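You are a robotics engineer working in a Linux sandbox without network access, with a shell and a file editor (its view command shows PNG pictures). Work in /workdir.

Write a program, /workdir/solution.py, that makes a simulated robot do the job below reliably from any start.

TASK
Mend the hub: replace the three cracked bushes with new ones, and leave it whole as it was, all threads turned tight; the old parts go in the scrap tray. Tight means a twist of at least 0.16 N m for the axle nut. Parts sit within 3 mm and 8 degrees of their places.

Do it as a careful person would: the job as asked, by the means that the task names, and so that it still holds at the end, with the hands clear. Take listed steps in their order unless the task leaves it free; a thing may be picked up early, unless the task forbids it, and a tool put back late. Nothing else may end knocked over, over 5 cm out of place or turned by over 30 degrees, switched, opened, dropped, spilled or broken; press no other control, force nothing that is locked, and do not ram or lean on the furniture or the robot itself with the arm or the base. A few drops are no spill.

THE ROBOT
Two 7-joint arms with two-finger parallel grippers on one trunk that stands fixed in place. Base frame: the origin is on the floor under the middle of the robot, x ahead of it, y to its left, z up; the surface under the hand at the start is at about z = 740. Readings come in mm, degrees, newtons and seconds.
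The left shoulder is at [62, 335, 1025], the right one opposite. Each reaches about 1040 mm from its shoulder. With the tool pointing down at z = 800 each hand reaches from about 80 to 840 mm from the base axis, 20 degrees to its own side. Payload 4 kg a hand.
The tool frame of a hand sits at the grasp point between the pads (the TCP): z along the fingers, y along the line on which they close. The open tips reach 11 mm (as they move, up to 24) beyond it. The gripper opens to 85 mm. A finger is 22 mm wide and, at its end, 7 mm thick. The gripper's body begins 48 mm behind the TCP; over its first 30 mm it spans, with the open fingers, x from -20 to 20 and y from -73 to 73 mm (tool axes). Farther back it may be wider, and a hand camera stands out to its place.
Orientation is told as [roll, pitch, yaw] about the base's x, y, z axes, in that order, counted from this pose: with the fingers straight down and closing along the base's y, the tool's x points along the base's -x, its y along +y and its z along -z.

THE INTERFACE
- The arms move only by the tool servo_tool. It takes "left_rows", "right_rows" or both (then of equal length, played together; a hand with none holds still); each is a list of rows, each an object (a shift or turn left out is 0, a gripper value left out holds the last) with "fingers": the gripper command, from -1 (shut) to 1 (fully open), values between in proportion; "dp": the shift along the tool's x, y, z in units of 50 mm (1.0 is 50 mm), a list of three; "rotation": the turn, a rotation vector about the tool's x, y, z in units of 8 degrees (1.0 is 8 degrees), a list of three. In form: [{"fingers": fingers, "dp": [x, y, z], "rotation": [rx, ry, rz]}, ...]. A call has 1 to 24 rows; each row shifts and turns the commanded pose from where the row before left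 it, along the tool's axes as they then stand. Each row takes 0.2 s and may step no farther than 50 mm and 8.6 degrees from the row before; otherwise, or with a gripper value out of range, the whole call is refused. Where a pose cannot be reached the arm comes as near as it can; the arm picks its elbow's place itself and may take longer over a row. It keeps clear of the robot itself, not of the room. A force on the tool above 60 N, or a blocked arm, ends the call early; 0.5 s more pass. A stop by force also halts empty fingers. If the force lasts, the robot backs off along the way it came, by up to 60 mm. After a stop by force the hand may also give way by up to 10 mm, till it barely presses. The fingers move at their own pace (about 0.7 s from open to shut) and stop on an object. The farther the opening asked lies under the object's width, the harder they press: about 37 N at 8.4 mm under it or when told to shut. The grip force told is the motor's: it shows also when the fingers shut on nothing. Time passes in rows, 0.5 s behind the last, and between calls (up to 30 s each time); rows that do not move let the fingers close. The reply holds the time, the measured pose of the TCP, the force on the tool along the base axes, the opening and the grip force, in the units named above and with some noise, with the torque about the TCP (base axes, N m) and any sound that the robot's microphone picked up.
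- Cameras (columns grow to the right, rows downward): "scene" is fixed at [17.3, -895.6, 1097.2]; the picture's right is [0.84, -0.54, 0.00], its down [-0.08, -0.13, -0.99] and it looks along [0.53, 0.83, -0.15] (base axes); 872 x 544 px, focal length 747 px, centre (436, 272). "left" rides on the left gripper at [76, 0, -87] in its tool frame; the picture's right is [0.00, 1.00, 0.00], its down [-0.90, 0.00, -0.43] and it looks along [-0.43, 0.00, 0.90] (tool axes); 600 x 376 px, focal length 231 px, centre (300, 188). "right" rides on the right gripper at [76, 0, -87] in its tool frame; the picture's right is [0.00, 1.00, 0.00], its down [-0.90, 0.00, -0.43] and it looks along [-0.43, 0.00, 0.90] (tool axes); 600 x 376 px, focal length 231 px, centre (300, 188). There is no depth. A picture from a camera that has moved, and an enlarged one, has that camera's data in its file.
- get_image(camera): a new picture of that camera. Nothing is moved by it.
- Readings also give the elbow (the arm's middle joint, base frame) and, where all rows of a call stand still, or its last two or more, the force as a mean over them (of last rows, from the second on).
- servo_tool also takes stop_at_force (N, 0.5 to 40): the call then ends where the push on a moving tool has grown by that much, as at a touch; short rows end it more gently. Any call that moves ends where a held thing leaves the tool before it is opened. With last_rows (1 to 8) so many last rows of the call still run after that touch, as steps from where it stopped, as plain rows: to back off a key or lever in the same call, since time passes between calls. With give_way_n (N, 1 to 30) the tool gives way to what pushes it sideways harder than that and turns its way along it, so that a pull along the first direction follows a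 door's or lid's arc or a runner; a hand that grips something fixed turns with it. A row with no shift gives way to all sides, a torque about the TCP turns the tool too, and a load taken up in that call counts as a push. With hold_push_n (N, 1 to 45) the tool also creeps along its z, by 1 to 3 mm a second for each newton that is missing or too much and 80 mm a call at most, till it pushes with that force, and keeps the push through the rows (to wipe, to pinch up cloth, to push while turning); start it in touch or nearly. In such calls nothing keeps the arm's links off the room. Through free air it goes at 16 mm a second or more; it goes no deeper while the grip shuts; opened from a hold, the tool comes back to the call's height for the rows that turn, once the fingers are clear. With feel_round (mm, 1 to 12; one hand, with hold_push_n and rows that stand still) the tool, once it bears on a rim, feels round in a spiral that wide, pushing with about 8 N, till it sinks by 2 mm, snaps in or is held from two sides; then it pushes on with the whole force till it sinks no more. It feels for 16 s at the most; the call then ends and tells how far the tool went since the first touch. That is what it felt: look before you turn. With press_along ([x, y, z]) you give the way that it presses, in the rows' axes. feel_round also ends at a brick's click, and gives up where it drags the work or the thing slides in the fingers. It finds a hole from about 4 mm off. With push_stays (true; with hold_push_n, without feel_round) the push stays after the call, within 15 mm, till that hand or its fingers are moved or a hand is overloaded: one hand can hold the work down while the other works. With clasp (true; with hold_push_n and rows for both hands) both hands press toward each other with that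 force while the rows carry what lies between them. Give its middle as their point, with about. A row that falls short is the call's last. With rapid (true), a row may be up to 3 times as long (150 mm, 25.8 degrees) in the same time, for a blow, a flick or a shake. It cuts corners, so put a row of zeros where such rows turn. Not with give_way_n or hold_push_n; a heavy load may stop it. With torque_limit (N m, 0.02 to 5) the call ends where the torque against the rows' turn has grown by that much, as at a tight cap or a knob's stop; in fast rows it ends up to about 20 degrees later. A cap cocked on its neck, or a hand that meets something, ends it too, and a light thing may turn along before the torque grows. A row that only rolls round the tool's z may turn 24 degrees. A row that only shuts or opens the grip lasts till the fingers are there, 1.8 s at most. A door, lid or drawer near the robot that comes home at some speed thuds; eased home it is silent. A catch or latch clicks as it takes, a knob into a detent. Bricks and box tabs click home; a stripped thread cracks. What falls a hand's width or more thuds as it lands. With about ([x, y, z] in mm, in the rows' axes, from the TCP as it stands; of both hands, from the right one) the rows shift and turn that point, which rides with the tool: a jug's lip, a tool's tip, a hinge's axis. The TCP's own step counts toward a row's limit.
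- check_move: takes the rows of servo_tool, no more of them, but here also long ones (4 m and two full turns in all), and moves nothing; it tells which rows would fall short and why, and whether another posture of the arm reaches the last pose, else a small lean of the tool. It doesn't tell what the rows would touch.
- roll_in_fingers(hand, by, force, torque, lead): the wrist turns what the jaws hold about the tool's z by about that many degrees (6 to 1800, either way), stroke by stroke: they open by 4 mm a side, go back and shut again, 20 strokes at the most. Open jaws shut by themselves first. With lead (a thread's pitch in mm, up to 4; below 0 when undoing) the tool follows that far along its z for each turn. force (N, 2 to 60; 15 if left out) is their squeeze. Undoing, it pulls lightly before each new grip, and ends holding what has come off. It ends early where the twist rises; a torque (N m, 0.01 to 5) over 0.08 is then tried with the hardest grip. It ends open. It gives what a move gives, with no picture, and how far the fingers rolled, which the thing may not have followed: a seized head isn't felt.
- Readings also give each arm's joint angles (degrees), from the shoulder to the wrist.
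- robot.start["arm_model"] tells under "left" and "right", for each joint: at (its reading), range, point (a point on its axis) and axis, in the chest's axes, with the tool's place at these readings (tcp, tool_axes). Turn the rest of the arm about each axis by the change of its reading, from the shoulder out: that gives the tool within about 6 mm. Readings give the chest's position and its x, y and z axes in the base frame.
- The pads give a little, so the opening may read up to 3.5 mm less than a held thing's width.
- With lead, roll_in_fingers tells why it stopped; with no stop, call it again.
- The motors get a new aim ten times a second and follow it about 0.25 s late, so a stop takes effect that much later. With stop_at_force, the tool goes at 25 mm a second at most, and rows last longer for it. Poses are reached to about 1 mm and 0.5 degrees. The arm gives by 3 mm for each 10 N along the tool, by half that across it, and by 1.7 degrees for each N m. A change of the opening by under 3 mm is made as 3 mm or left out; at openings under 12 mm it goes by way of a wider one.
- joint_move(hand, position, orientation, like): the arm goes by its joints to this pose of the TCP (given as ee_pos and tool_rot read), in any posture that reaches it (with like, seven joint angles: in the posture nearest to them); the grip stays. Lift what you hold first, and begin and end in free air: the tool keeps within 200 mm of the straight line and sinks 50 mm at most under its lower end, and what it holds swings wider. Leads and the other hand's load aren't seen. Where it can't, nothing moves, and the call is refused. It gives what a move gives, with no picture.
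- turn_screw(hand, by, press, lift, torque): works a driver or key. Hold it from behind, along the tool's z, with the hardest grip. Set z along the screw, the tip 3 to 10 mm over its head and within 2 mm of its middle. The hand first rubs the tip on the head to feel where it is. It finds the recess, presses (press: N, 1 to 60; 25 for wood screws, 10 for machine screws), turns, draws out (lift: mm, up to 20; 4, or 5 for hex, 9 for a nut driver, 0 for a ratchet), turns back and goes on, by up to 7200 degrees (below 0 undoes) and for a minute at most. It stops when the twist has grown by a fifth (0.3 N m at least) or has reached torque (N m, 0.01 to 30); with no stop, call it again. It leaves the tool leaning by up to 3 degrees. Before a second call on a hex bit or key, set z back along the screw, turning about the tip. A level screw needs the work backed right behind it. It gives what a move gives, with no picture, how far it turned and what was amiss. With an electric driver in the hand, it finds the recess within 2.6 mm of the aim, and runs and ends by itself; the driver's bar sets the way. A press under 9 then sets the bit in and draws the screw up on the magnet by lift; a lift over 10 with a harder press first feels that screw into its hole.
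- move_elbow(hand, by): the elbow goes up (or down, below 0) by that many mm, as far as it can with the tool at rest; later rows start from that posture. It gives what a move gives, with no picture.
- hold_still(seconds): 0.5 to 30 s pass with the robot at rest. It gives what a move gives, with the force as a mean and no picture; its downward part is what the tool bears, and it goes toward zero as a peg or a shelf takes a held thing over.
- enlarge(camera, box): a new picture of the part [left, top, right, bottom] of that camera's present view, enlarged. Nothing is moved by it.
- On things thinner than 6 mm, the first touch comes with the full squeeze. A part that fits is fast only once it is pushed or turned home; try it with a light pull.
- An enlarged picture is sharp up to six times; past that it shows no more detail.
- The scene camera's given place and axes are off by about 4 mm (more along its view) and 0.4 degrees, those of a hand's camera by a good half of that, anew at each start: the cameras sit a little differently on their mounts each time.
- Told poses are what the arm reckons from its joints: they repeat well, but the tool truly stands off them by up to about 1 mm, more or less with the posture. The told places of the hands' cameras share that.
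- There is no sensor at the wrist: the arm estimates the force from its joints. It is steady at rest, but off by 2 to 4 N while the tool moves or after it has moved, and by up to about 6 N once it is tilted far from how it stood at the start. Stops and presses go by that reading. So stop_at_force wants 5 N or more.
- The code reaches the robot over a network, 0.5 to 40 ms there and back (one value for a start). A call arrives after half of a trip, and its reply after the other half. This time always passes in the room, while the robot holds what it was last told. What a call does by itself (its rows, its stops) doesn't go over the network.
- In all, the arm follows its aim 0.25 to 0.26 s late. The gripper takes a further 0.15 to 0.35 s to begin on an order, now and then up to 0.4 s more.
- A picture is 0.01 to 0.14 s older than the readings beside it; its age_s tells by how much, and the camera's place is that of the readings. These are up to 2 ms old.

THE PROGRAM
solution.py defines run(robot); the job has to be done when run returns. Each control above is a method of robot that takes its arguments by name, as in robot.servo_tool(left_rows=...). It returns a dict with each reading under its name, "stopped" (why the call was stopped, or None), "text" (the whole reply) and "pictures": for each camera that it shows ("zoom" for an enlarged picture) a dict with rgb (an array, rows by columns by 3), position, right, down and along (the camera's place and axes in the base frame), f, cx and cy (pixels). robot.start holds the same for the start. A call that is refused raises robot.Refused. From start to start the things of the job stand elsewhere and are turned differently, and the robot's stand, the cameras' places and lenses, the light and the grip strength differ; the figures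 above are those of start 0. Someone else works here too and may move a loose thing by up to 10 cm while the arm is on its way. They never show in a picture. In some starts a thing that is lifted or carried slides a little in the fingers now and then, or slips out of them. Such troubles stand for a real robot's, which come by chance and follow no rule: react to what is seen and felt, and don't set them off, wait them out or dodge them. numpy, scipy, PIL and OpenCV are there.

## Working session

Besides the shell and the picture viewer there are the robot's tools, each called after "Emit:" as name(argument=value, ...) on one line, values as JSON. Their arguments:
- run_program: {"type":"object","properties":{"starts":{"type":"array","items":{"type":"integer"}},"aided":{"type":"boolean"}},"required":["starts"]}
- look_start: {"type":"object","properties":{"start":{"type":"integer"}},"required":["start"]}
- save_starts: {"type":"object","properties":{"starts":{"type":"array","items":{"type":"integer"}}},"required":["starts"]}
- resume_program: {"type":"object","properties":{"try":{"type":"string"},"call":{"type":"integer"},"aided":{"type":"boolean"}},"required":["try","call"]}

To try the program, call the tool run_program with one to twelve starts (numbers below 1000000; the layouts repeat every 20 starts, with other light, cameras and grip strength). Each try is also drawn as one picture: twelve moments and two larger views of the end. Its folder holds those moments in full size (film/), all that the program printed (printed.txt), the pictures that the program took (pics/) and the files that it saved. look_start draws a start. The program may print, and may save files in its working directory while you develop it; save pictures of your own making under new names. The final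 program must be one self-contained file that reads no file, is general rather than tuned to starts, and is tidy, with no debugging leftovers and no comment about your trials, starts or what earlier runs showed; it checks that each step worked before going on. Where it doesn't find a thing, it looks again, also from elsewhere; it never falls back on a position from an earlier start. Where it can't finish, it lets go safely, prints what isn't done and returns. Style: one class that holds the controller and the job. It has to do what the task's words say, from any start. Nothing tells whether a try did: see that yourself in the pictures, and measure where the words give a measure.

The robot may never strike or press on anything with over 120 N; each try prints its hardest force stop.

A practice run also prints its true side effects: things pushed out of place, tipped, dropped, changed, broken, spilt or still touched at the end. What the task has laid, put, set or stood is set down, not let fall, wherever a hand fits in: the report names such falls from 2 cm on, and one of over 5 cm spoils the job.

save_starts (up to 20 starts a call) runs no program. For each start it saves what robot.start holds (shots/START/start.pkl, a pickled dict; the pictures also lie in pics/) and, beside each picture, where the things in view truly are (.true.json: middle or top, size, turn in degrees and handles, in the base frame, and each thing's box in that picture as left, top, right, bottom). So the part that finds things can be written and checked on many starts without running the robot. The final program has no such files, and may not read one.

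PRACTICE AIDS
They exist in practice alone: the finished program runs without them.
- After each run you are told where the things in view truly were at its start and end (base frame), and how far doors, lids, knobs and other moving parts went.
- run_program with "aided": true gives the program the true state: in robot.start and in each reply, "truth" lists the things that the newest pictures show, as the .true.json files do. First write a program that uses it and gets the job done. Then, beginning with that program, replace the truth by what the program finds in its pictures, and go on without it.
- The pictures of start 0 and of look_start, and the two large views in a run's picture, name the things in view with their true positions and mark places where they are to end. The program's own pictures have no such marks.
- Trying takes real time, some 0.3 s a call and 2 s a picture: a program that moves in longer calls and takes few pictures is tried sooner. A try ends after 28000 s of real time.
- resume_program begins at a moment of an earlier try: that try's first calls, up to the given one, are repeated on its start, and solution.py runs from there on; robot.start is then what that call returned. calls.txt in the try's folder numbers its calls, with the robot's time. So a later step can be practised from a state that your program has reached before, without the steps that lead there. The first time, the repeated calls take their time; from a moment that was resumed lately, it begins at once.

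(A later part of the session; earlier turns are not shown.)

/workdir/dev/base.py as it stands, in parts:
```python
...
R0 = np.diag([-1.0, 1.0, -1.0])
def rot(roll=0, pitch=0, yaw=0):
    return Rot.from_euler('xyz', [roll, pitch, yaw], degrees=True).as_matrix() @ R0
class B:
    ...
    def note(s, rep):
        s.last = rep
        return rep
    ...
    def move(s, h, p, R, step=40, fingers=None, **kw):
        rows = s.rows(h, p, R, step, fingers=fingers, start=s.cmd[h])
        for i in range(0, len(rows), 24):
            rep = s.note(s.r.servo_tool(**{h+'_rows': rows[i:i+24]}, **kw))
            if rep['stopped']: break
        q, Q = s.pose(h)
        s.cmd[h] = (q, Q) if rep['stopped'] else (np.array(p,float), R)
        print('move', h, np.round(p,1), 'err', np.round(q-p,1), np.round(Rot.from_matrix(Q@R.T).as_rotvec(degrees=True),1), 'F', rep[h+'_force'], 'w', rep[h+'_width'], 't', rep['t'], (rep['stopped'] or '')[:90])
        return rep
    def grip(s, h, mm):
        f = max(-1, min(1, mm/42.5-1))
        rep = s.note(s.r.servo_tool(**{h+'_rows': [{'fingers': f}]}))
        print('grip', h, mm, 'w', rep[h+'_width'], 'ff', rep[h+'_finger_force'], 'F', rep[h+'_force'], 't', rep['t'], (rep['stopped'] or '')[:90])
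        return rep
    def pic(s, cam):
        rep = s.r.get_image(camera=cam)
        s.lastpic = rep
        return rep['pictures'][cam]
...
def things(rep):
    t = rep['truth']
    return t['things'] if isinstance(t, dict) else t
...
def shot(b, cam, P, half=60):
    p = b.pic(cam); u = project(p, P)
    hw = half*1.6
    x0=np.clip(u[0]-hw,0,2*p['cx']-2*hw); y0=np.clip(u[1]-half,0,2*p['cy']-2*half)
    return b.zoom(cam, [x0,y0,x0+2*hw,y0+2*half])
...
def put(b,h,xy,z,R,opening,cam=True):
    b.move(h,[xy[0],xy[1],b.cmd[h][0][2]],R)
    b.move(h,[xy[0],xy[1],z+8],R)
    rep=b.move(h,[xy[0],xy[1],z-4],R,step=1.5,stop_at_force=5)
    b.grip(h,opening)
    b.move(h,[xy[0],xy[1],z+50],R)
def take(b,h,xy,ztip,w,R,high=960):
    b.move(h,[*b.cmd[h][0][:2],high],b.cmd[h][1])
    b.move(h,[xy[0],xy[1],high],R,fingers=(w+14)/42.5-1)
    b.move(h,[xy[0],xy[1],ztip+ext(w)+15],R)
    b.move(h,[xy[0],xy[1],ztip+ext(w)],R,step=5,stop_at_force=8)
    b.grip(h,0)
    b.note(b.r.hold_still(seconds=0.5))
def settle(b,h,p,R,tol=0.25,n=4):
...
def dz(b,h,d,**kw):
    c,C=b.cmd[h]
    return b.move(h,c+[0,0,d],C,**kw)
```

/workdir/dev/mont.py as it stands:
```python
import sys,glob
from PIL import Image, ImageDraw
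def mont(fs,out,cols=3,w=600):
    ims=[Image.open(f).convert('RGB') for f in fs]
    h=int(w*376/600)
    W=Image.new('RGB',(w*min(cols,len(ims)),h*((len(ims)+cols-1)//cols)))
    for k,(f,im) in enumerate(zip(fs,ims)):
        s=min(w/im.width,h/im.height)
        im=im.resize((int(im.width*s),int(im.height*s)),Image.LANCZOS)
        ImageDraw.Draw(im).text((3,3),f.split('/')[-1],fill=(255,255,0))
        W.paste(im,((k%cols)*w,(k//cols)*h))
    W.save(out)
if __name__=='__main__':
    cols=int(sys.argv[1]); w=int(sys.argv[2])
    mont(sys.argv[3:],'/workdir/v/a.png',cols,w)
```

Emit:
resume_program(try="006_start0", call=162, aided=true)

```text
start 0: the program ran to its end; ended at 354 s after 3 calls; force stops 0; side effects: rh worn is still touched; picture: runs/007_start0/film.png
truly, at the start (base frame, mm): damper bush middle [487.0, 70.0, 765.0], turned -179.0 degrees; damper bush middle [460.0, -26.0, 765.0], turned -30.0 degrees; damper bush middle [559.0, -257.0, 765.0], turned -97.0 degrees; damper bush middle [424.0, -224.0, 825.0], turned -90.0 degrees; sprocket carrier middle [453.0, -195.0, 844.0], turned -90.0 degrees; axle collar middle [453.0, -195.0, 876.0], turned -90.0 degrees; thick washer middle [453.0, -195.0, 886.0], turned -90.0 degrees; axle nut middle [453.0, -195.0, 894.0], turned -90.0 degrees; cracked bush middle [482.0, -224.0, 825.0], turned -90.0 degrees; scrap top [378.0, -7.0, 756.0], turned -89.0 degrees; scrap tray middle [378.0, -7.0, 767.0], turned -89.0 degrees; rear hub middle [453.0, -195.0, 828.0], turned -90.0 degrees; rear hub board middle [428.0, -195.0, 750.0], turned -90.0 degrees
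truly, at the end (base frame, mm): damper bush middle [487.0, 70.0, 765.0], turned -179.0 degrees; damper bush middle [460.0, -26.0, 765.0], turned -30.0 degrees; damper bush middle [559.0, -257.0, 765.0], turned -97.0 degrees; damper bush middle [424.0, -224.0, 825.0], turned -90.0 degrees; sprocket carrier middle [464.0, -380.0, 776.0], turned -90.0 degrees; axle collar middle [323.0, -405.0, 760.0], turned -90.0 degrees; thick washer middle [324.0, -345.0, 754.0], turned -90.0 degrees; axle nut middle [323.0, -285.0, 758.0], turned -90.0 degrees; cracked bush middle [482.0, -224.0, 825.0], turned -90.0 degrees; cracked bush middle [482.0, -166.0, 825.0], turned -90.0 degrees; cracked bush middle [379.0, -43.0, 806.0], turned -135.0 degrees; scrap top [378.0, -7.0, 756.0], turned -89.0 degrees; scrap tray middle [378.0, -7.0, 767.0], turned -89.0 degrees; rear hub middle [453.0, -195.0, 828.0], turned -90.0 degrees; rear hub board middle [428.0, -195.0, 750.0], turned -90.0 degrees; rear hub leaflet middle [750.0, -211.0, 873.0], turned -81.0 degrees
, 934.0], 'size': [28.0, 28.0, 26.0], 'yaw': -135.0, 'tilt': 0, 'foot_top_z': [921.0, 947.0]}, {'name': 'scrap', 'top': [378.0, -7.0, 756.0], 'size': [124.0, 94.0], 'yaw': -89.0}, {'name': 'scrap tray', 'centre': [378.0, -7.0, 767.0], 'size': [130.0, 100.0, 30.0], 'yaw': -89.0, 'tilt': 0, 'foot_top_z': [752.0, 782.0]}, {'name': 'rear hub', 'centre': [453.0, -195.0, 828.0], 'size': [150.0, 150.0, 152.0], 'yaw': -90.0, 'tilt': 0, 'foot_top_z': [752.0, 904.0]}, {'name': 'rear hub board', 'centre': [428.0, -195.0, 750.0], 'size': [560.0, 320.0, 20.0], 'yaw': -90.0, 'tilt': 0, 'foot_top_z': [740.0, 760.0]}, {'name': 'rear hub leaflet', 'centre': [750.0, -211.0, 873.0], 'size': [420.0, 193.0, 265.0], 'yaw': -81.0, 'tilt': 0, 'foot_top_z':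 [740.0, 1005.0]}], 'pictures': {}}
move right [378. -43. 803.] err [ 1.4 -0.5 30.2] [ 0.6 -0.  -0.2] F [0.2, 1.1, 1.1] w 28.1 t 352.2 
t: 352.2
left_ee_pos: [453.7, 70.5, 1093.5]
left_tool_rot: [-0.1, -0.1, -0.1]
left_force: [-0.2, -0.3, -1.3]
left_ft_torque: [0.14, -0.14, -0.05]
left_width: 85.0
left_finger_force: 0.0
left_joint angles: [22.4, 23.0, -17.6, 69.9, 6.8, 88.0, 141.2]
left_elbow: [213.0, 272.9, 1413.0]
right_ee_pos: [379.4, -43.5, 833.2]
right_tool_rot: [0.0, 0.6, -90.2]
right_force: [0.2, 1.1, 1.1]
right_ft_torque: [-0.14, 0.06, 0.21]
right_width: 28.1
right_finger_force: 37.6
right_joint angles: [175.3, -64.7, 96.2, 109.2, 67.7, 75.9, -10.6]
right_elbow: [438.0, -349.0, 1210.1]
right hand out of reach, approached as far as the arm can: row 4 (row 4: joint 1 at its end (1 is at the shoulder); short by 30.0 mm and 0.0 degrees)
right joints allow a turn about the tool's z of: [160.0, -190.0]
chest position: [0.0, 0.0, 1024.8]
chest axes: [[1.0, 0.0, 0.0], [0.0, 1.0, 0.0], [0.0, 0.0, 1.0]]
t: 353.8
left_ee_pos: [453.7, 70.5, 1093.4]
left_tool_rot: [-0.1, -0.1, -0.1]
left_force: [-0.3, -0.3, -1.4]
left_mean force: [-0.22, -0.31, -1.4]
left_ft_torque: [0.15, -0.15, -0.05]
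left_width: 85.0
left_finger_force: 0.1
left_joint angles: [22.4, 23.0, -17.6, 69.9, 6.8, 88.0, 141.2]
left_elbow: [213.0, 272.9, 1413.0]
right_ee_pos: [379.5, -43.6, 833.3]
right_tool_rot: [-0.1, 0.6, -90.2]
right_force: [0.2, 1.1, 1.1]
right_mean force: [0.24, 1.07, 1.09]
right_ft_torque: [-0.15, 0.07, 0.2]
right_width: 28.1
right_finger_force: 36.3
right_joint angles: [175.3, -64.7, 96.2, 109.1, 67.6, 75.9, -10.5]
right_elbow: [438.0, -349.0, 1210.1]
chest position: [0.0, 0.0, 1024.8]
chest axes: [[1.0, 0.0, 0.0], [0.0, 1.0, 0.0], [0.0, 0.0, 1.0]]
```

```bash
cd /workdir; grep -v -E "^(left|chest)" runs/007_start0/printed.txt | cut -c1-700
```

```text
t: 350.7
right_ee_pos: [378.5, -42.6, 960.7]
right_tool_rot: [0.1, -0.1, -90.1]
right_force: [0.3, 1.2, 1.3]
right_ft_torque: [-0.17, 0.04, 0.09]
right_width: 28.1
right_finger_force: 36.5
right_joint angles: [175.5, -37.8, 107.8, 98.4, 37.8, 72.6, 13.4]
right_elbow: [313.1, -336.1, 1361.0]
right joints allow a turn about the tool's z of: [190.0, -180.0]
{'stopped': None, 'text': 'right hand would fall short: row 4 (row 4: joint 1 at its end (1 is at the shoulder); short by 30.0 mm and 0.0 degrees; another posture of the arm reaches the last pose)', 'right hand would fall short': 'row 4 (row 4: joint 1 at its end (1 is at the shoulder); short by 30.0 mm and 0.0 degrees; another posture of the arm reaches the last pose)', 'truth': [{'name': 'damper bush', 'centre': [487.0, 70.0, 765.0], 'size': [28.0, 28.0, 26.0], 'yaw': -179.0, 'tilt': 0, 'foot_top_z': [752.0, 778.0]}, {'name': 'damper bush', 'centre': [460.0, -26.0, 765.0], 'size': [28.0, 28.0, 26.0], 'yaw': -30.0, 'tilt': 0, 'foot_top_z': [752.0, 778.0]}, {'name': 'damper bush', 'centre': 
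move right [378. -43. 803.] err [ 1.4 -0.5 30.2] [ 0.6 -0.  -0.2] F [0.2, 1.1, 1.1] w 28.1 t 352.2 
t: 352.2
right_ee_pos: [379.4, -43.5, 833.2]
right_tool_rot: [0.0, 0.6, -90.2]
right_force: [0.2, 1.1, 1.1]
right_ft_torque: [-0.14, 0.06, 0.21]
right_width: 28.1
right_finger_force: 37.6
right_joint angles: [175.3, -64.7, 96.2, 109.2, 67.7, 75.9, -10.6]
right_elbow: [438.0, -349.0, 1210.1]
right hand out of reach, approached as far as the arm can: row 4 (row 4: joint 1 at its end (1 is at the shoulder); short by 30.0 mm and 0.0 degrees)
right joints allow a turn about the tool's z of: [160.0, -190.0]
t: 353.8
right_ee_pos: [379.5, -43.6, 833.3]
right_tool_rot: [-0.1, 0.6, -90.2]
right_force: [0.2, 1.1, 1.1]
right_mean force: [0.24, 1.07, 1.09]
right_ft_torque: [-0.15, 0.07, 0.2]
right_width: 28.1
right_finger_force: 36.3
right_joint angles: [175.3, -64.7, 96.2, 109.1, 67.6, 75.9, -10.5]
right_elbow: [438.0, -349.0, 1210.1]
```

```bash
cd /workdir; cat > dev/kin.py <<'EOF'
import numpy as np, pickle
from scipy.spatial.transform import Rotation as Rot
from scipy.optimize import least_squares
from base import rot
def fk(m,q,chest):
    R=np.eye(3); t=np.zeros(3); pts=[]
    for a,p,ax,qq in zip(m['at'],m['point'],m['axis'],q):
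        pts.append(R@p+t+chest)
        Q=Rot.from_rotvec(np.array(ax)/np.linalg.norm(ax)*(qq-a),degrees=True).as_matrix()
        t=t+R@(p-Q@p); R=R@Q
    return R@m['tcp']+t+chest, R@np.array(m['tool_axes']).T, pts
def ik(m,chest,p,R,q0):
    def f(x):
        q=np.insert(x,2,0)
        a,A,_=fk(m,q,chest)
        return np.r_[a-p,5*Rot.from_matrix(A@R.T).as_rotvec(degrees=True)]
    r=least_squares(f,np.delete(q0,2))
    return np.insert(r.x,2,0), np.abs(r.fun).max()
if __name__=='__main__':
    for i in range(20):
        s=pickle.load(open(f'/workdir/shots/{i}/start.pkl','rb'))
        print(i,np.round(s['left_joint angles']),np.round(s['right_joint angles']), s['arm_model']['left']['point'][0],s['arm_model']['right']['point'][0])
    s=pickle.load(open(f'/workdir/shots/0/start.pkl','rb')); ch=np.array(s['chest position'])
    for h,sg in (('right',1),('left',-1)):
        m=s['arm_model'][h]
        for p,yaw in (([453,-195*sg,900],0),([453,-195*sg,900],45),([500,-330*sg,900],0),([333,200*sg,790],0),([300,-450*sg,1080],0),([740,-330*sg,960],0)):
            az=np.degrees(np.arctan2(p[1]+330*sg,p[0]-60))
            q,e=ik(m,ch,np.array(p),rot(0,0,yaw),[az*sg,30,0,90,0,60,0])
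            pts=fk(m,q,ch)[2]
            print(h,p,yaw,round(az),np.round(q),round(e,2),np.round(pts[3]),np.round(pts[5]))
EOF
cd dev; python3 kin.py
```

```text
0 [ 22.  23. -17.  70.   7.  88. 141.] [114. -31.  63.  91.  28. 103. 132.] [60.0, 330.0, -128.4] [60.0, -330.0, -128.4]
1 [ 27.  27. -17.  51.   8. 103. 140.] [120. -29.  70.  90.  28.  99. 133.] [60.0, 330.0, -128.4] [60.0, -330.0, -128.4]
2 [ 37.  10.  -1.  74.   0.  96. 142.] [-40.  18. -77.  87.  18.  88. 143.] [60.0, 330.0, -128.4] [60.0, -330.0, -128.4]
3 [ 36.  11.  -3.  73.   0.  96. 141.] [-32.  16. -68.  80.  15.  94. 146.] [60.0, 330.0, -128.4] [60.0, -330.0, -128.4]
4 [  1.  17. -35.  76.  10.  90. 145.] [ -4.  14. -37.  75.   8.  93. 149.] [60.0, 330.0, -128.4] [60.0, -330.0, -128.4]
5 [ -3.  10. -27.  89.   4.  82. 156.] [ 31.   6.  -4.  78.   0.  96. 146.] [60.0, 330.0, -128.4] [60.0, -330.0, -128.4]
6 [  58.   22.   81.   84.  -22.   92. -159.] [ 30.   6.  -5.  77.   0.  96. 145.] [60.0, 330.0, -128.4] [60.0, -330.0, -128.4]
7 [ 24.  37. -16.  45.   9.  99. 145.] [120. -38.  77.  90.  37.  98. 139.] [60.0, 330.0, -128.4] [60.0, -330.0, -128.4]
8 [ 28.   6.  -7.  78.   1.  96. 145.] [ 30.   5.  -4.  79.   0.  96. 146.] [60.0, 330.0, -128.4] [60.0, -330.0, -128.4]
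9 [  2.  16. -33.  75.   9.  91. 146.] [-21.  18. -59.  84.  16.  86. 142.] [60.0, 330.0, -128.4] [60.0, -330.0, -128.4]
10 [  5.  21. -35.  81.  12.  82. 141.] [ 39.  -1.  11.  80.   0. 101. 152.] [60.0, 330.0, -128.4] [60.0, -330.0, -128.4]
11 [ 41.  14.   0.  68.  -0.  98. 139.] [120. -28.  72.  91.  27.  98. 133.] [60.0, 330.0, -128.4] [60.0, -330.0, -128.4]
12 [ -0.  18. -37.  81.  11.  84. 144.] [ 10.  18. -25.  72.   8.  92. 145.] [60.0, 330.0, -128.4] [60.0, -330.0, -128.4]
13 [ -8.  13. -38.  78.   8.  91. 151.] [-20.  18. -59.  80.  15.  90. 143.] [60.0, 330.0, -128.4] [60.0, -330.0, -128.4]
14 [  2.  18. -36.  76.  11.  89. 143.] [ -2.  17. -38.  76.  10.  91. 145.] [60.0, 330.0, -128.4] [60.0, -330.0, -128.4]
15 [  8.  17. -27.  73.   8.  92. 146.] [ 18.   3. -14.  81.   1.  96. 148.] [60.0, 330.0, -128.4] [60.0, -330.0, -128.4]
16 [ -0.  18. -37.  79.  11.  86. 144.] [-42.  21. -84.  84.  21.  94. 140.] [60.0, 330.0, -128.4] [60.0, -330.0, -128.4]
17 [ 26.  12. -16.  77.   3.  92. 138.] [-51.  33. -90.  86.  33.  94. 143.] [60.0, 330.0, -128.4] [60.0, -330.0, -128.4]
18 [  0.  18. -36.  77.  10.  89. 144.] [127. -28.  73.  78.  28. 109. 133.] [60.0, 330.0, -128.4] [60.0, -330.0, -128.4]
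19 [ 30.   8.  -6.  75.   1.  97. 144.] [ 27.  -1.  -2.  81.   0. 100. 152.] [60.0, 330.0, -128.4] [60.0, -330.0, -128.4]
right [453, -195, 900] 0 19 [ 19.  24.   0. 105.  -0.  51. 161.] 0.0 [ 225. -280. 1409.] [ 453. -195. 1210.]
right [453, -195, 900] 45 19 [  19.   24.    0.  105.   -0.   51. -154.] 0.0 [ 225. -280. 1409.] [ 453. -195. 1210.]
right [500, -330, 900] 0 0 [ -0.  27.   0. 100.  -0.  53. 180.] 0.0 [ 250. -336. 1400.] [ 500. -330. 1210.]
right [333, 200, 790] 0 63 [ 63.  53.   0.  71.  -0.  56. 117.] 0.0 [ 220.  -33. 1277.] [ 333.  200. 1100.]
right [300, -450, 1080] 0 -27 [ -27.   -6.    0.  106.   -0.   80. -153.] 0.0 [  21. -316. 1444.] [ 300. -450. 1390.]
right [740, -330, 960] 0 0 [ -0.  61.   0.  21.  -0.  98. 180.] 0.0 [ 428. -336. 1228.] [ 740. -330. 1270.]
left [453, 195, 900] 0 -19 [ 19.  24.   0. 105.  -0.  51. 161.] 0.0 [ 225.  280. 1409.] [ 453.  195. 1210.]
left [453, 195, 900] 45 -19 [ 19.  24.   0. 105.  -0.  51. 116.] 0.0 [ 225.  280. 1409.] [ 453.  195. 1210.]
left [500, 330, 900] 0 0 [ -0.  27.   0. 100.  -0.  53. 180.] 0.0 [ 250.  336. 1400.] [ 500.  330. 1210.]
left [333, -200, 790] 0 -63 [ 63.  53.   0.  71.  -0.  56. 117.] 0.0 [ 220.   33. 1277.] [ 333. -200. 1100.]
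left [300, 450, 1080] 0 27 [ -27.   -6.    0.  106.   -0.   80. -153.] 0.0 [  21.  316. 1443.] [ 300.  450. 1390.]
left [740, 330, 960] 0 0 [ -0.  61.   0.  21.  -0.  98. 180.] 0.0 [ 428.  336. 1228.] [ 740.  330. 1270.]
```

```bash
cd /workdir; cat >> dev/base.py <<'EOF'
def jm(b,h,p,yaw):
    sg=1 if h=='right' else -1
    az=np.degrees(np.arctan2(p[1]+330*sg,p[0]-60))
    j7=(180+sg*(yaw-az)+180)%360-180
    rep=b.note(b.r.joint_move(hand=h,position=[float(x) for x in p],orientation=[0,0,float(yaw)],like=[float(x) for x in [az*sg,25,0,90,0,65,j7]]))
    b.cmd[h]=(np.array(p,float),rot(0,0,yaw))
    print('jm',h,p,yaw,'->',rep[h+'_ee_pos'],rep[h+'_tool_rot'],rep[h+'_joint angles'],rep['t'],rep['stopped'])
EOF
python3 - <<'EOF'
s=open('/workdir/dev/base.py').read()
s=s.replace("""        s.cmd[h] = (q, Q) if rep['stopped']""","""        short=[k+':'+str(v) for k,v in rep.items() if 'reach' in k or 'short' in k]
        if short: print('SHORT',short)
        s.cmd[h] = (q, Q) if rep['stopped'] or short""")
s=s.replace("'t', rep['t'], (rep['stopped'] or '')[:90])\n        return rep\n    def grip","'J',np.round(rep[h+'_joint angles']).astype(int), (rep['stopped'] or '')[:90])\n        return rep\n    def grip")
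open('/workdir/dev/base.py','w').write(s)
EOF
cat > solution.py <<'EOF'
import sys; sys.path.insert(0,'/workdir/dev')
from base import *
def run(robot):
    b = B(robot); h='left'
    jm(b,'right',[330,-430,1080],-90)
    jm(b,'left',[450,250,1050],90)
    P=np.array([497.,267,754])
    b.move(h,P+[0,-20,110],rot(0,0,90))
    shot(b,h,P,32)
    b.move(h,P+[0,-50,60],rot(25,0,0)@R0@rot(0,0,90))
    shot(b,h,P,32)
    shot(b,'scene',P+[0,-50,130],110)
    b.move(h,P+[0,-20,200],rot(0,0,90))
    b.move(h,P+[0,0,200],rot(0,0,180))
    shot(b,'scene',P+[0,0,270],110)
    b.move(h,P+[0,0,200],rot(0,0,270))
    b.move(h,P+[0,30,150],rot(0,0,270))
    shot(b,h,P,32)
    shot(b,'scene',P,25)
    b.move(h,P+[0,0,200],rot(0,0,270))
    b.move(h,P+[0,0,200],rot(0,0,130),fingers=0)
    shot(b,'scene',P+[0,0,270],110)
    b.move(h,P+[0,0,200],rot(0,0,220),fingers=0)
    shot(b,'scene',P+[0,0,270],110)
    b.move(h,[503,-45,960],rot(0,0,90))
    b.move(h,[380,-45,800],rot(0,0,30))
    b.move(h,[380,-45,960],rot(0,0,30))
    b.move(h,P+[0,0,200],rot(0,0,90))
    t=np.array([500,260,900.])
    for k in range(3):
        t=t+[13,-21,-17]
        b.move(h,t,rot(0,0,90)); settle(b,h,t,rot(0,0,90),tol=0.2,n=6)
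EOF
```

```text
(no output)
```

Emit:
run_program(starts=[5], aided=true)

```text
start 5: the program ran to its end; ended at 52 s after 52 calls; force stops 1, the hardest at 75 N; side effects: none; picture: runs/008_start5/film.png
truly, at the start (base frame, mm): damper bush middle [503.0, 188.0, 765.0], turned 94.0 degrees; damper bush middle [497.0, 267.0, 754.0], turned 5.0 degrees; damper bush middle [584.0, 263.0, 754.0], turned 1.0 degrees; sprocket carrier middle [503.0, -45.0, 844.0], turned -90.0 degrees; axle collar middle [503.0, -45.0, 876.0], turned -90.0 degrees; thick washer middle [503.0, -45.0, 886.0], turned -90.0 degrees; axle nut middle [503.0, -45.0, 894.0], turned -90.0 degrees; scrap top [383.0, 150.0, 756.0], turned -90.0 degrees; scrap tray middle [383.0, 150.0, 767.0], turned -90.0 degrees; rear hub middle [503.0, -45.0, 828.0], turned -90.0 degrees; rear hub board middle [478.0, -45.0, 750.0], turned -90.0 degrees; blue work shirt middle [618.0, 470.0, 788.0], its own corners (two of the hem, then the upper outer ends) [[614.0, 565.0, 748.0], [636.0, 458.0, 746.0], [492.0, 556.0, 756.0], [681.0, 536.0, 745.0]], the middle of its top edge [579.0, 361.0, 748.0], 12% lying open
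truly, at the end (base frame, mm): damper bush middle [481.0, 96.0, 765.0], turned 102.0 degrees; damper bush middle [497.0, 267.0, 754.0], turned 5.0 degrees; damper bush middle [584.0, 263.0, 754.0], turned 1.0 degrees; sprocket carrier middle [503.0, -45.0, 844.0], turned -90.0 degrees; axle collar middle [503.0, -45.0, 876.0], turned -90.0 degrees; thick washer middle [503.0, -45.0, 886.0], turned -90.0 degrees; axle nut middle [503.0, -45.0, 894.0], turned -90.0 degrees; cracked bush middle [532.0, -16.0, 825.0], turned -90.0 degrees; cracked bush middle [474.0, -16.0, 825.0], turned -90.0 degrees; scrap top [383.0, 150.0, 756.0], turned -90.0 degrees; scrap tray middle [383.0, 150.0, 767.0], turned -90.0 degrees; rear hub middle [503.0, -45.0, 828.0], turned -90.0 degrees; rear hub board middle [478.0, -45.0, 750.0], turned -90.0 degrees; rear hub leaflet middle [770.0, 42.0, 873.0], turned -95.0 degrees; orange washing basket middle [595.0, 463.0, 782.0], turned -93.0 degrees; blue work shirt middle [618.0, 470.0, 788.0], its own corners (two of the hem, then the upper outer ends) [[614.0, 565.0, 748.0], [636.0, 458.0, 746.0], [492.0, 556.0, 756.0], [681.0, 536.0, 745.0]], the middle of its top edge [579.0, 361.0, 748.0], 12% lying open
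[ 0.2  1.  -0.2] F [-0.3, 2.4, 0.9] w 48.0 J [ 6 31 -8 97  5 52 74] 
      settle left [-0.5 -0.2 -0.3]
move left [513.6 239.4 885.1] err [-0.5  0.3 -2.4] [-0.2  0.8  0.2] F [-0.8, 1.6, 0.1] w 48.0 J [ 6 31 -8 98  5 52 74] 
      settle left [ 0.1  0.7 -0.3]
move left [513.5 238.7 885.4] err [-0.5 -0.4 -1.5] [-0.1  0.9  0.1] F [-0.8, 1.4, -0.2] w 48.0 J [ 6 31 -8 97  5 52 74] 
      settle left [ 0.  -0.7  0.9]
move left [526. 218. 866.] err [-0.1 -0.3 -2. ] [0.3 0.8 0. ] F [-0.2, 0.5, 0.0] w 48.0 J [ 9 35 -8 94  6 52 72] 
move left [526.1 218.3 868. ] err [-0.6  0.1 -2.7] [-0.1  0.7 -0.1] F [-0.7, -0.2, 0.0] w 48.0 J [ 8 34 -8 95  5 51 72] 
      settle left [-0.5  0.4 -0.7]
move left [526.6 217.9 868.7] err [-0.4 -0.2 -2.1] [-0.   0.8 -0.1] F [-0.9, -0.2, 0.3] w 48.0 J [ 8 34 -8 95  6 51 72] 
      settle left [ 0.2 -0.3  0.6]
move left [526.4 218.2 868.1] err [-0.2 -0.1 -2.8] [ 0.1  0.9 -0.2] F [-1.3, -0.2, 0.7] w 48.0 J [ 8 34 -8 95  6 51 72] 
      settle left [ 0.2  0.1 -0.7]
move left [526.2 218.1 868.8] err [-0.6 -0.  -2.2] [ 0.2  1.  -0.3] F [-1.2, 0.3, 0.2] w 48.0 J [ 8 34 -8 95  6 51 72] 
      settle left [-0.4  0.1  0.6]
move left [526.6 218.  868.2] err [-0.8 -0.  -2.5] [-0.2  0.8  0.1] F [-1.6, -0.8, 1.2] w 48.0 J [ 8 34 -8 95  5 51 72] 
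      settle left [-0.2  0.  -0.3]
move left [526.8 218.  868.5] err [-1.1 -0.1 -1.8] [-0.1  0.9  0. ] F [-1.6, -0.6, 1.5] w 48.0 J [ 8 34 -8 95  6 51 72] 
      settle left [-0.3 -0.1  0.7]
move left [539. 197. 849.] err [-1.5 -0.2 -2.8] [0.3 0.9 0. ] F [-1.1, 0.8, 0.1] w 48.0 J [11 38 -7 92  6 51 70] 
move left [540.5 197.2 851.8] err [-0.4 -0.4 -2.4] [-0.1  0.7  0. ] F [-1.8, 0.9, -0.3] w 48.0 J [10 38 -8 92  6 50 70] 
      settle left [ 1.1 -0.2  0.4]
move left [539.4 197.4 851.4] err [-0.8  0.1 -2.1] [0.  0.8 0. ] F [-0.7, 0.7, 0.8] w 48.0 J [11 38 -7 92  6 51 70] 
      settle left [-0.4  0.5  0.3]
move left [539.8 196.9 851.1] err [-1.1  0.5 -1.9] [0.1 0.9 0. ] F [-0.8, 0.6, 0.8] w 48.0 J [11 38 -7 92  6 51 70] 
      settle left [-0.3  0.4  0.2]
move left [540.1 196.5 850.9] err [-0.8 -0.3 -2.6] [0.2 1.  0. ] F [-1.4, 0.7, 1.0] w 48.0 J [11 38 -7 92  6 51 70] 
      settle left [ 0.3 -0.8 -0.7]
move left [539.8 197.3 851.6] err [-1.3  0.1 -2.1] [-0.2  0.8  0. ] F [-0.5, 0.6, 1.0] w 48.0 J [10 38 -8 92  6 50 70] 
      settle left [-0.5  0.4  0.5]
move left [540.3 196.9 851.1] err [-0.3  0.3 -2.9] [-0.1  0.9  0. ] F [-0.2, 1.5, 1.6] w 48.0 J [11 38 -7 92  6 51 70] 
      settle left [ 1.   0.2 -0.8]
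```

```bash
cd /workdir; cat runs/008_start5/printed.txt | cut -c1-170 | head -30; python3 dev/mont.py 3 600 runs/008_start5/pics/*zoom.png
```

```text
jm right [330, -430, 1080] -90 -> [329.4, -430.3, 1080.1] [0.1, 0.3, -90.1] [-34.7, -2.7, -12.9, 102.8, -0.9, 79.9, 111.9] 3.7 None
jm left [450, 250, 1050] 90 -> [450.0, 249.9, 1050.3] [0.0, 0.1, 90.0] [3.9, 13.1, -9.4, 90.9, 2.1, 76.1, 76.4] 8.4 None
move left [497. 247. 864.] err [ 0.3 -0.3  0.1] [-0.1  0.1 -0. ] F [-1.0, 0.6, 1.0] w 85.2 J [  5  31  -8 102   6  48  74] 
move left [497. 217. 814.] err [ 0.  -0.1  0. ] [ 0.1 -0.   0. ] F [-0.1, 2.9, 0.2] w 85.2 J [33 44  6 95 22 56 48] 
move left [497. 247. 954.] err [0.  0.2 0.8] [-0.1 -0.4  0. ] F [0.3, 0.2, 0.0] w 85.2 J [ 7 23 -5 95  2 62 77] 
move left [497. 267. 954.] err [-0.3  0.6 -0.2] [0.1 0.  0.1] F [0.3, 0.5, -0.3] w 85.2 J [19 23 16 96 -7 62 -1] 
move left [497. 267. 954.] err [ 0.2 -0.5 -0.1] [ 0.1 -0.2  0.3] F [-1.1, 1.2, 1.9] w 85.2 J [ 33  25  36  96 -16  64 -83] 
move left [497. 297. 904.] err [-0.5 -0.4  0. ] [0. 0. 0.] F [-1.2, 0.2, 2.4] w 85.2 J [ 29  29  36 102 -20  56 -75] 
move left [497. 267. 954.] err [0.1 0.5 0.3] [ 0.1 -0.1  0.1] F [0.1, 0.3, 1.3] w 85.2 J [ 34  25  37  96 -17  64 -82] 
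move left [497. 267. 954.] err [ 0.1 -0.6  0.4] [ 0.1 -0.3 -0.1] F [-0.3, 0.7, 1.2] w 42.8 J [10 23  3 96 -1 62 43] 
move left [497. 267. 954.] err [-0.3 -0.4 -0.3] [-0.1  0.  -0.1] F [-1.0, 2.2, 1.7] w 42.8 J [ 25  24  24  96 -11  63 -38] 
move left [503 -45 960] err [-0.6 -0.2  0.3] [ 0.3 -0.1 -0.3] F [0.6, 1.0, 1.2] w 42.8 J [36 41 -9 62  6 77 46] 
move left [380 -45 800] err [ 90.3   6.6 122.2] [-3.5 -6.8 30.1] F [-2.7, 0.6, 3.6] w 42.8 J [ 35  35 -15  82  15  58  65] stopped in row 6 (left hand): the force on the 
move left [380 -45 960] err [0.4 0.6 0.4] [-0.   0.8 -0.2] F [-0.8, -0.5, 1.5] w 48.0 J [ 33  32 -27  83  14  69  89] 
move left [497. 267. 954.] err [ 0.6  0.4 -1.7] [-0.4  0.8 -0.1] F [0.9, 0.2, 0.9] w 48.0 J [  1  24 -10  94   4  63  78] 
move left [513. 239. 883.] err [-0.2  0.1 -2. ] [-0.1  0.9 -0.2] F [0.1, 1.1, 1.0] w 48.0 J [ 6 32 -8 96  5 53 75] 
move left [513.2 238.9 885. ] err [-0.4  0.2 -1.9] [-0.1  0.6  0.1] F [-0.3, 1.3, 0.6] w 48.0 J [ 6 31 -8 98  5 52 74] 
      settle left [-0.2  0.1  0.1]
move left [513.4 238.8 884.9] err [-1.   0.1 -2.6] [0.  0.8 0. ] F [-1.1, 1.2, -0.2] w 48.0 J [ 6 31 -8 97  5 52 74] 
      settle left [-0.6 -0.1 -0.7]
move left [514.  238.9 885.6] err [-0.1 -0.2 -1.8] [ 0.1  0.9 -0.1] F [-0.8, 1.7, 0.2] w 48.0 J [ 6 31 -8 97  5 52 74] 
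      settle left [ 0.9 -0.3  0.8]
move left [513.1 239.2 884.8] err [-0.6 -0.4 -2.1] [ 0.2  1.  -0.2] F [-0.3, 2.4, 0.9] w 48.0 J [ 6 31 -8 97  5 52 74] 
      settle left [-0.5 -0.2 -0.3]
move left [513.6 239.4 885.1] err [-0.5  0.3 -2.4] [-0.2  0.8  0.2] F [-0.8, 1.6, 0.1] w 48.0 J [ 6 31 -8 98  5 52 74] 
      settle left [ 0.1  0.7 -0.3]
move left [513.5 238.7 885.4] err [-0.5 -0.4 -1.5] [-0.1  0.9  0.1] F [-0.8, 1.4, -0.2] w 48.0 J [ 6 31 -8 97  5 52 74] 
      settle left [ 0.  -0.7  0.9]
move left [526. 218. 866.] err [-0.1 -0.3 -2. ] [0.3 0.8 0. ] F [-0.2, 0.5, 0.0] w 48.0 J [ 9 35 -8 94  6 52 72] 
move left [526.1 218.3 868. ] err [-0.6  0.1 -2.7] [-0.1  0.7 -0.1] F [-0.7, -0.2, 0.0] w 48.0 J [ 8 34 -8 95  5 51 72] 
```

View /workdir/v/a.png

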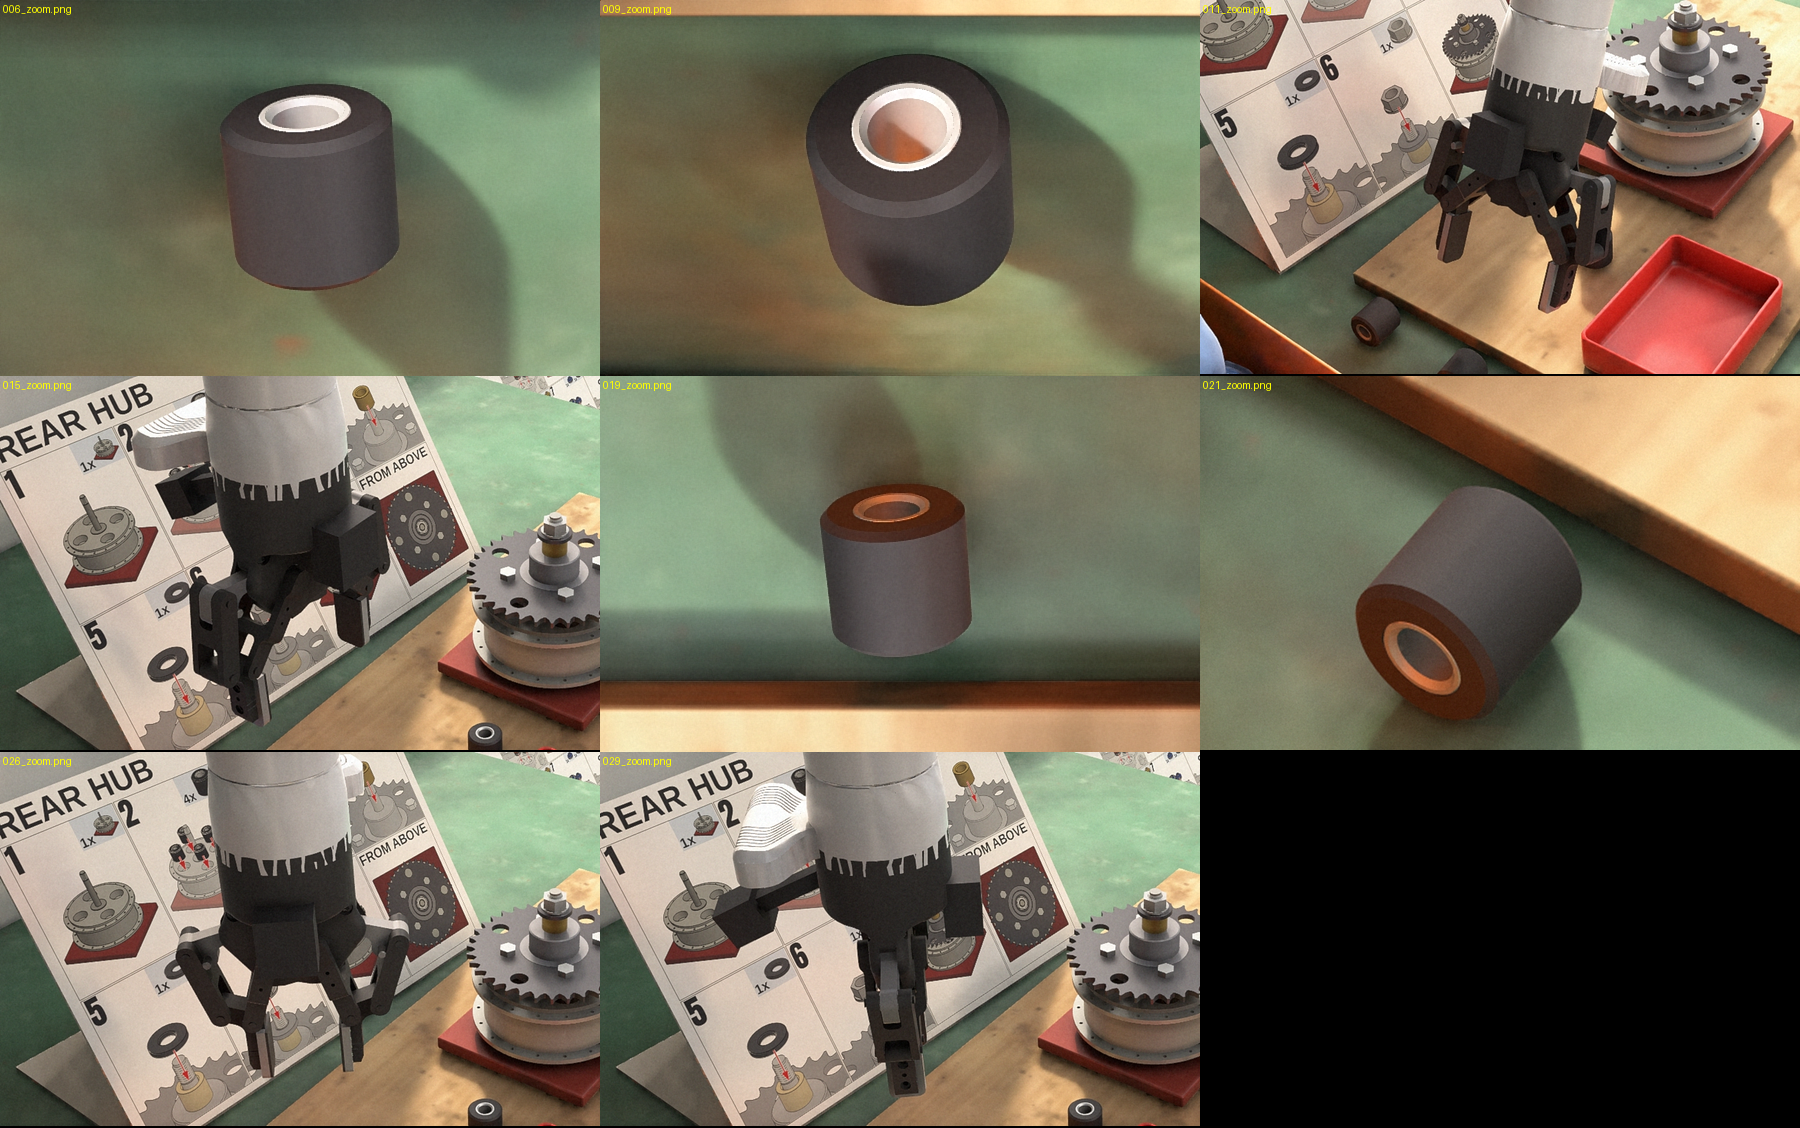

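```bash
cd /workdir; cat >> dev/base.py <<'EOF'
def over(b,h,xy,R,high=960,**kw):
    b.move(h,[*b.cmd[h][0][:2],high],b.cmd[h][1])
    b.move(h,[xy[0],xy[1],high],R,**kw)
def find(b,name,near):
    b.pic('scene'); ts=things(b.lastpic); b.pic('right'); ts=ts+things(b.lastpic)
    ts=[t for t in ts if name in t['name']]
    t=min(ts,key=lambda t:np.linalg.norm(np.array(t['centre'])-near))
    print('   T',t['name'],t['centre'],t['yaw'],t['tilt'])
    return np.array(t['centre'])
EOF
cat > solution.py <<'EOF'
import sys; sys.path.insert(0,'/workdir/dev')
from base import *
def run(robot):
    t0=time.time()
    robot.start = robot.hold_still(seconds=0.5)
    b = B(robot); h='right'
    H = np.array([453., -195, 0])
    jm(b,'left',[330,430,1080],90)
    jm(b,h,[453,-195,1060],-90)
    T=np.array([378.,-7,0])
    olds=[((-29,29),-45),((29,29),-135),((29,-29),-225)]
    def turn(yaw):
        y0=b.yaw; n=int(abs(yaw-y0)//170)+1
        for i in range(n): b.move(h,[*b.cmd[h][0][:2],960],rot(0,0,y0+(yaw-y0)*(i+1)/n))
        b.yaw=yaw; return rot(0,0,yaw)
    b.yaw=-90
    for k,(d,yaw) in enumerate(olds):
        b.move(h,[*b.cmd[h][0][:2],960],b.cmd[h][1])
        R=turn(yaw); P=H+[*d,0]
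        take(b,h,P,827.5,28,R)
        dz(b,h,20,step=4)
        b.move(h,P+[0,0,960],R)
        R=turn(-90)
        put(b,h,T+[0,(k-1)*36,0],756+15.5+23.6,R,40)
    print('real',time.time()-t0)
    news=[((487,70),-90),((460,-26),-90),((559,-257),-45)]
    for k,((d,yaw),(p,y2)) in enumerate(zip(olds,news)):
        b.move(h,[*b.cmd[h][0][:2],960],b.cmd[h][1])
        R=turn(y2 if k<2 else -270); P=H+[*d,0]
        take(b,h,p,752+15.5,28,R)
        b.move(h,[*p,960],R)
        R=turn(yaw)
        b.move(h,P+[0,0,960],R)
        off=R@np.array([[0,0,0],[1.5,0,0],[0,2.5,0]][k])
        b.move(h,P+off+[0,0,872],R)
        find(b,'damper',P+[0,0,850])
        shot(b,h,P+[0,0,845],45)
        for i in range(6):
            rep=dz(b,h,-4,step=1.5,stop_at_force=10)
            if rep['stopped']: break
        find(b,'damper',P+[0,0,825])
        b.grip(h,40)
        dz(b,h,40)
        find(b,'damper',P+[0,0,825])
    print('real',time.time()-t0)
EOF
```

```text
(no output)
```

Emit:
resume_program(try="005_start0", call=144, aided=true)

```text
start 0: the program ran to its end; ended at 495 s after 133 calls; force stops 0; side effects: none; picture: runs/009_start0/film.png
truly, at the start (base frame, mm): damper bush middle [487.0, 70.0, 765.0], turned -179.0 degrees; damper bush middle [460.0, -26.0, 765.0], turned -30.0 degrees; damper bush middle [559.0, -257.0, 765.0], turned -97.0 degrees; damper bush middle [424.0, -224.0, 825.0], turned -90.0 degrees; sprocket carrier middle [453.0, -195.0, 844.0], turned -90.0 degrees; axle collar middle [453.0, -195.0, 876.0], turned -90.0 degrees; thick washer middle [453.0, -195.0, 886.0], turned -90.0 degrees; axle nut middle [453.0, -195.0, 894.0], turned -90.0 degrees; cracked bush middle [482.0, -224.0, 825.0], turned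 -90.0 degrees; scrap top [378.0, -7.0, 756.0], turned -89.0 degrees; scrap tray middle [378.0, -7.0, 767.0], turned -89.0 degrees; rear hub middle [453.0, -195.0, 828.0], turned -90.0 degrees; rear hub board middle [428.0, -195.0, 750.0], turned -90.0 degrees
truly, at the end (base frame, mm): damper bush middle [421.0, -167.0, 834.0], turned -130.0 degrees; damper bush middle [460.0, -26.0, 765.0], turned -31.0 degrees; damper bush middle [482.0, -224.0, 825.0], turned -53.0 degrees; damper bush middle [424.0, -224.0, 825.0], turned -90.0 degrees; sprocket carrier middle [464.0, -380.0, 776.0], turned -90.0 degrees; axle collar middle [323.0, -405.0, 760.0], turned -90.0 degrees; thick washer middle [324.0, -345.0, 754.0], turned -90.0 degrees; axle nut middle [323.0, -285.0, 758.0], turned -90.0 degrees; cracked bush middle [386.0, 30.0, 769.0], turned 45.0 degrees; cracked bush middle [387.0, -6.0, 769.0], turned -44.0 degrees; cracked bush middle [387.0, -43.0, 769.0], turned -134.0 degrees; scrap top [387.0, -6.0, 756.0], turned -89.0 degrees; rear hub middle [453.0, -195.0, 828.0], turned -90.0 degrees; rear hub board middle [428.0, -195.0, 750.0], turned -90.0 degrees; rear hub leaflet middle [750.0, -211.0, 873.0], turned -81.0 degrees; scrap tray middle [387.0, -6.0, 767.0], turned -89.0 degrees
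 damper bush [421.0, -167.0, 834.0] -130.0 24
move right [ 483.1 -164.9  960. ] err [-1.1  0.4  0.8] [ 0.1 -0.2 -0.1] F [-1.2, 0.1, 2.2] w 40.2 J [22 24  1 92 -1 64 24] 
move right [ 483.1 -164.9  960. ] err [-0.1 -0.1  0.9] [ 0.  -0.1  0.1] F [-0.4, 0.2, 1.7] w 40.2 J [ 42  26  31  93 -14  65 -98] 
move right [ 483.1 -164.9  960. ] err [-0.1 -0.1  0.8] [ 0.  -0.1  0.1] F [-0.4, 0.3, 1.7] w 40.2 J [ 42  26  31  93 -14  65 -98] 
move right [ 559 -257  960] err [-0.1  0.6  0.8] [0.1 0.1 0.1] F [-0.1, 0.7, 0.9] w 42.9 J [ 28  32  32  82 -18  70 -83] 
move right [ 559.  -257.   806.1] err [-0.1 -0.1  0.5] [0.  0.  0.1] F [-0.5, -0.4, 2.1] w 42.9 J [ 25  44  27  94 -25  48 -78] 
move right [ 559.  -257.   791.1] err [-0.3 -0.1  0.8] [0.  0.  0.1] F [-0.1, -0.5, 1.6] w 42.9 J [ 24  45  26  94 -26  47 -77] 
grip right 0 w 27.7 ff 37.2 F [-0.1, -0.3, 1.7] t 478.3 
move right [ 559 -257  960] err [0.  1.2 0.1] [0.  0.  0.1] F [-1.2, -0.6, 2.3] w 27.7 J [ 28  32  32  82 -18  70 -84] 
move right [ 559. -257.  960.] err [-0.1  1.   0.6] [-0.1  0.1 -0.1] F [-2.1, -0.4, 1.3] w 27.7 J [ 21  31  20  82 -11  69 -44] 
move right [ 482. -224.  960.] err [-0.4  0.5  0.2] [-0.2  0.1 -0.2] F [-0.6, 0.6, 0.7] w 27.7 J [ 29  22  20  96  -8  63 -51] 
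move right [ 480.2 -225.8  872. ] err [-0.2  0.4  0.4] [-0.1  0.1 -0.2] F [-1.1, 0.3, 1.8] w 27.7 J [ 27  29  18 104 -12  48 -48] 
   T damper bush [481.0, -226.0, 845.0] -53.0 0
move right [ 480.2 -225.8  868. ] err [-0.5  0.8  0.5] [-0.1  0.1 -0.2] F [-1.0, 0.4, 2.2] w 27.7 J [ 27  30  18 105 -12  48 -48] 
move right [ 480.2 -225.8  864. ] err [0.3 1.3 1.4] [-0.1  0.  -0.2] F [0.4, 0.6, 3.5] w 27.7 J [ 27  30  18 105 -12  47 -48] 
move right [ 480.2 -225.8  860. ] err [1.1 1.4 1.6] [-0.1  0.1 -0.2] F [2.0, 2.5, 1.9] w 27.7 J [ 26  30  18 105 -12  47 -48] 
move right [ 480.2 -225.8  856. ] err [0.9 1.4 1.2] [ 0.   0.  -0.2] F [0.7, 2.1, 2.6] w 27.7 J [ 26  31  18 105 -12  46 -48] 
move right [ 480.2 -225.8  852. ] err [1.  1.5 1.6] [-0.1 -0.1 -0.2] F [1.5, 1.2, 3.2] w 27.7 J [ 26  31  18 106 -12  45 -47] 
move right [ 480.2 -225.8  848. ] err [0.9 1.5 4.1] [ 0.   0.  -0.2] F [-0.6, 1.1, 8.5] w 27.7 J [ 26  31  18 106 -13  45 -47] 
   T damper bush [482.0, -225.0, 825.0] -53.0 0
grip right 40 w 39.8 ff 0.1 F [-1.1, -0.6, 1.8] t 493.9 
move right [ 480.2 -225.8  888. ] err [-0.5  0.9  1.7] [ 0.1 -0.2 -0.2] F [0.5, -0.4, 0.8] w 39.8 J [ 27  27  19 104 -11  51 -49] 
   T damper bush [482.0, -224.0, 825.0] -53.0 0
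real 105.72460341453552
```

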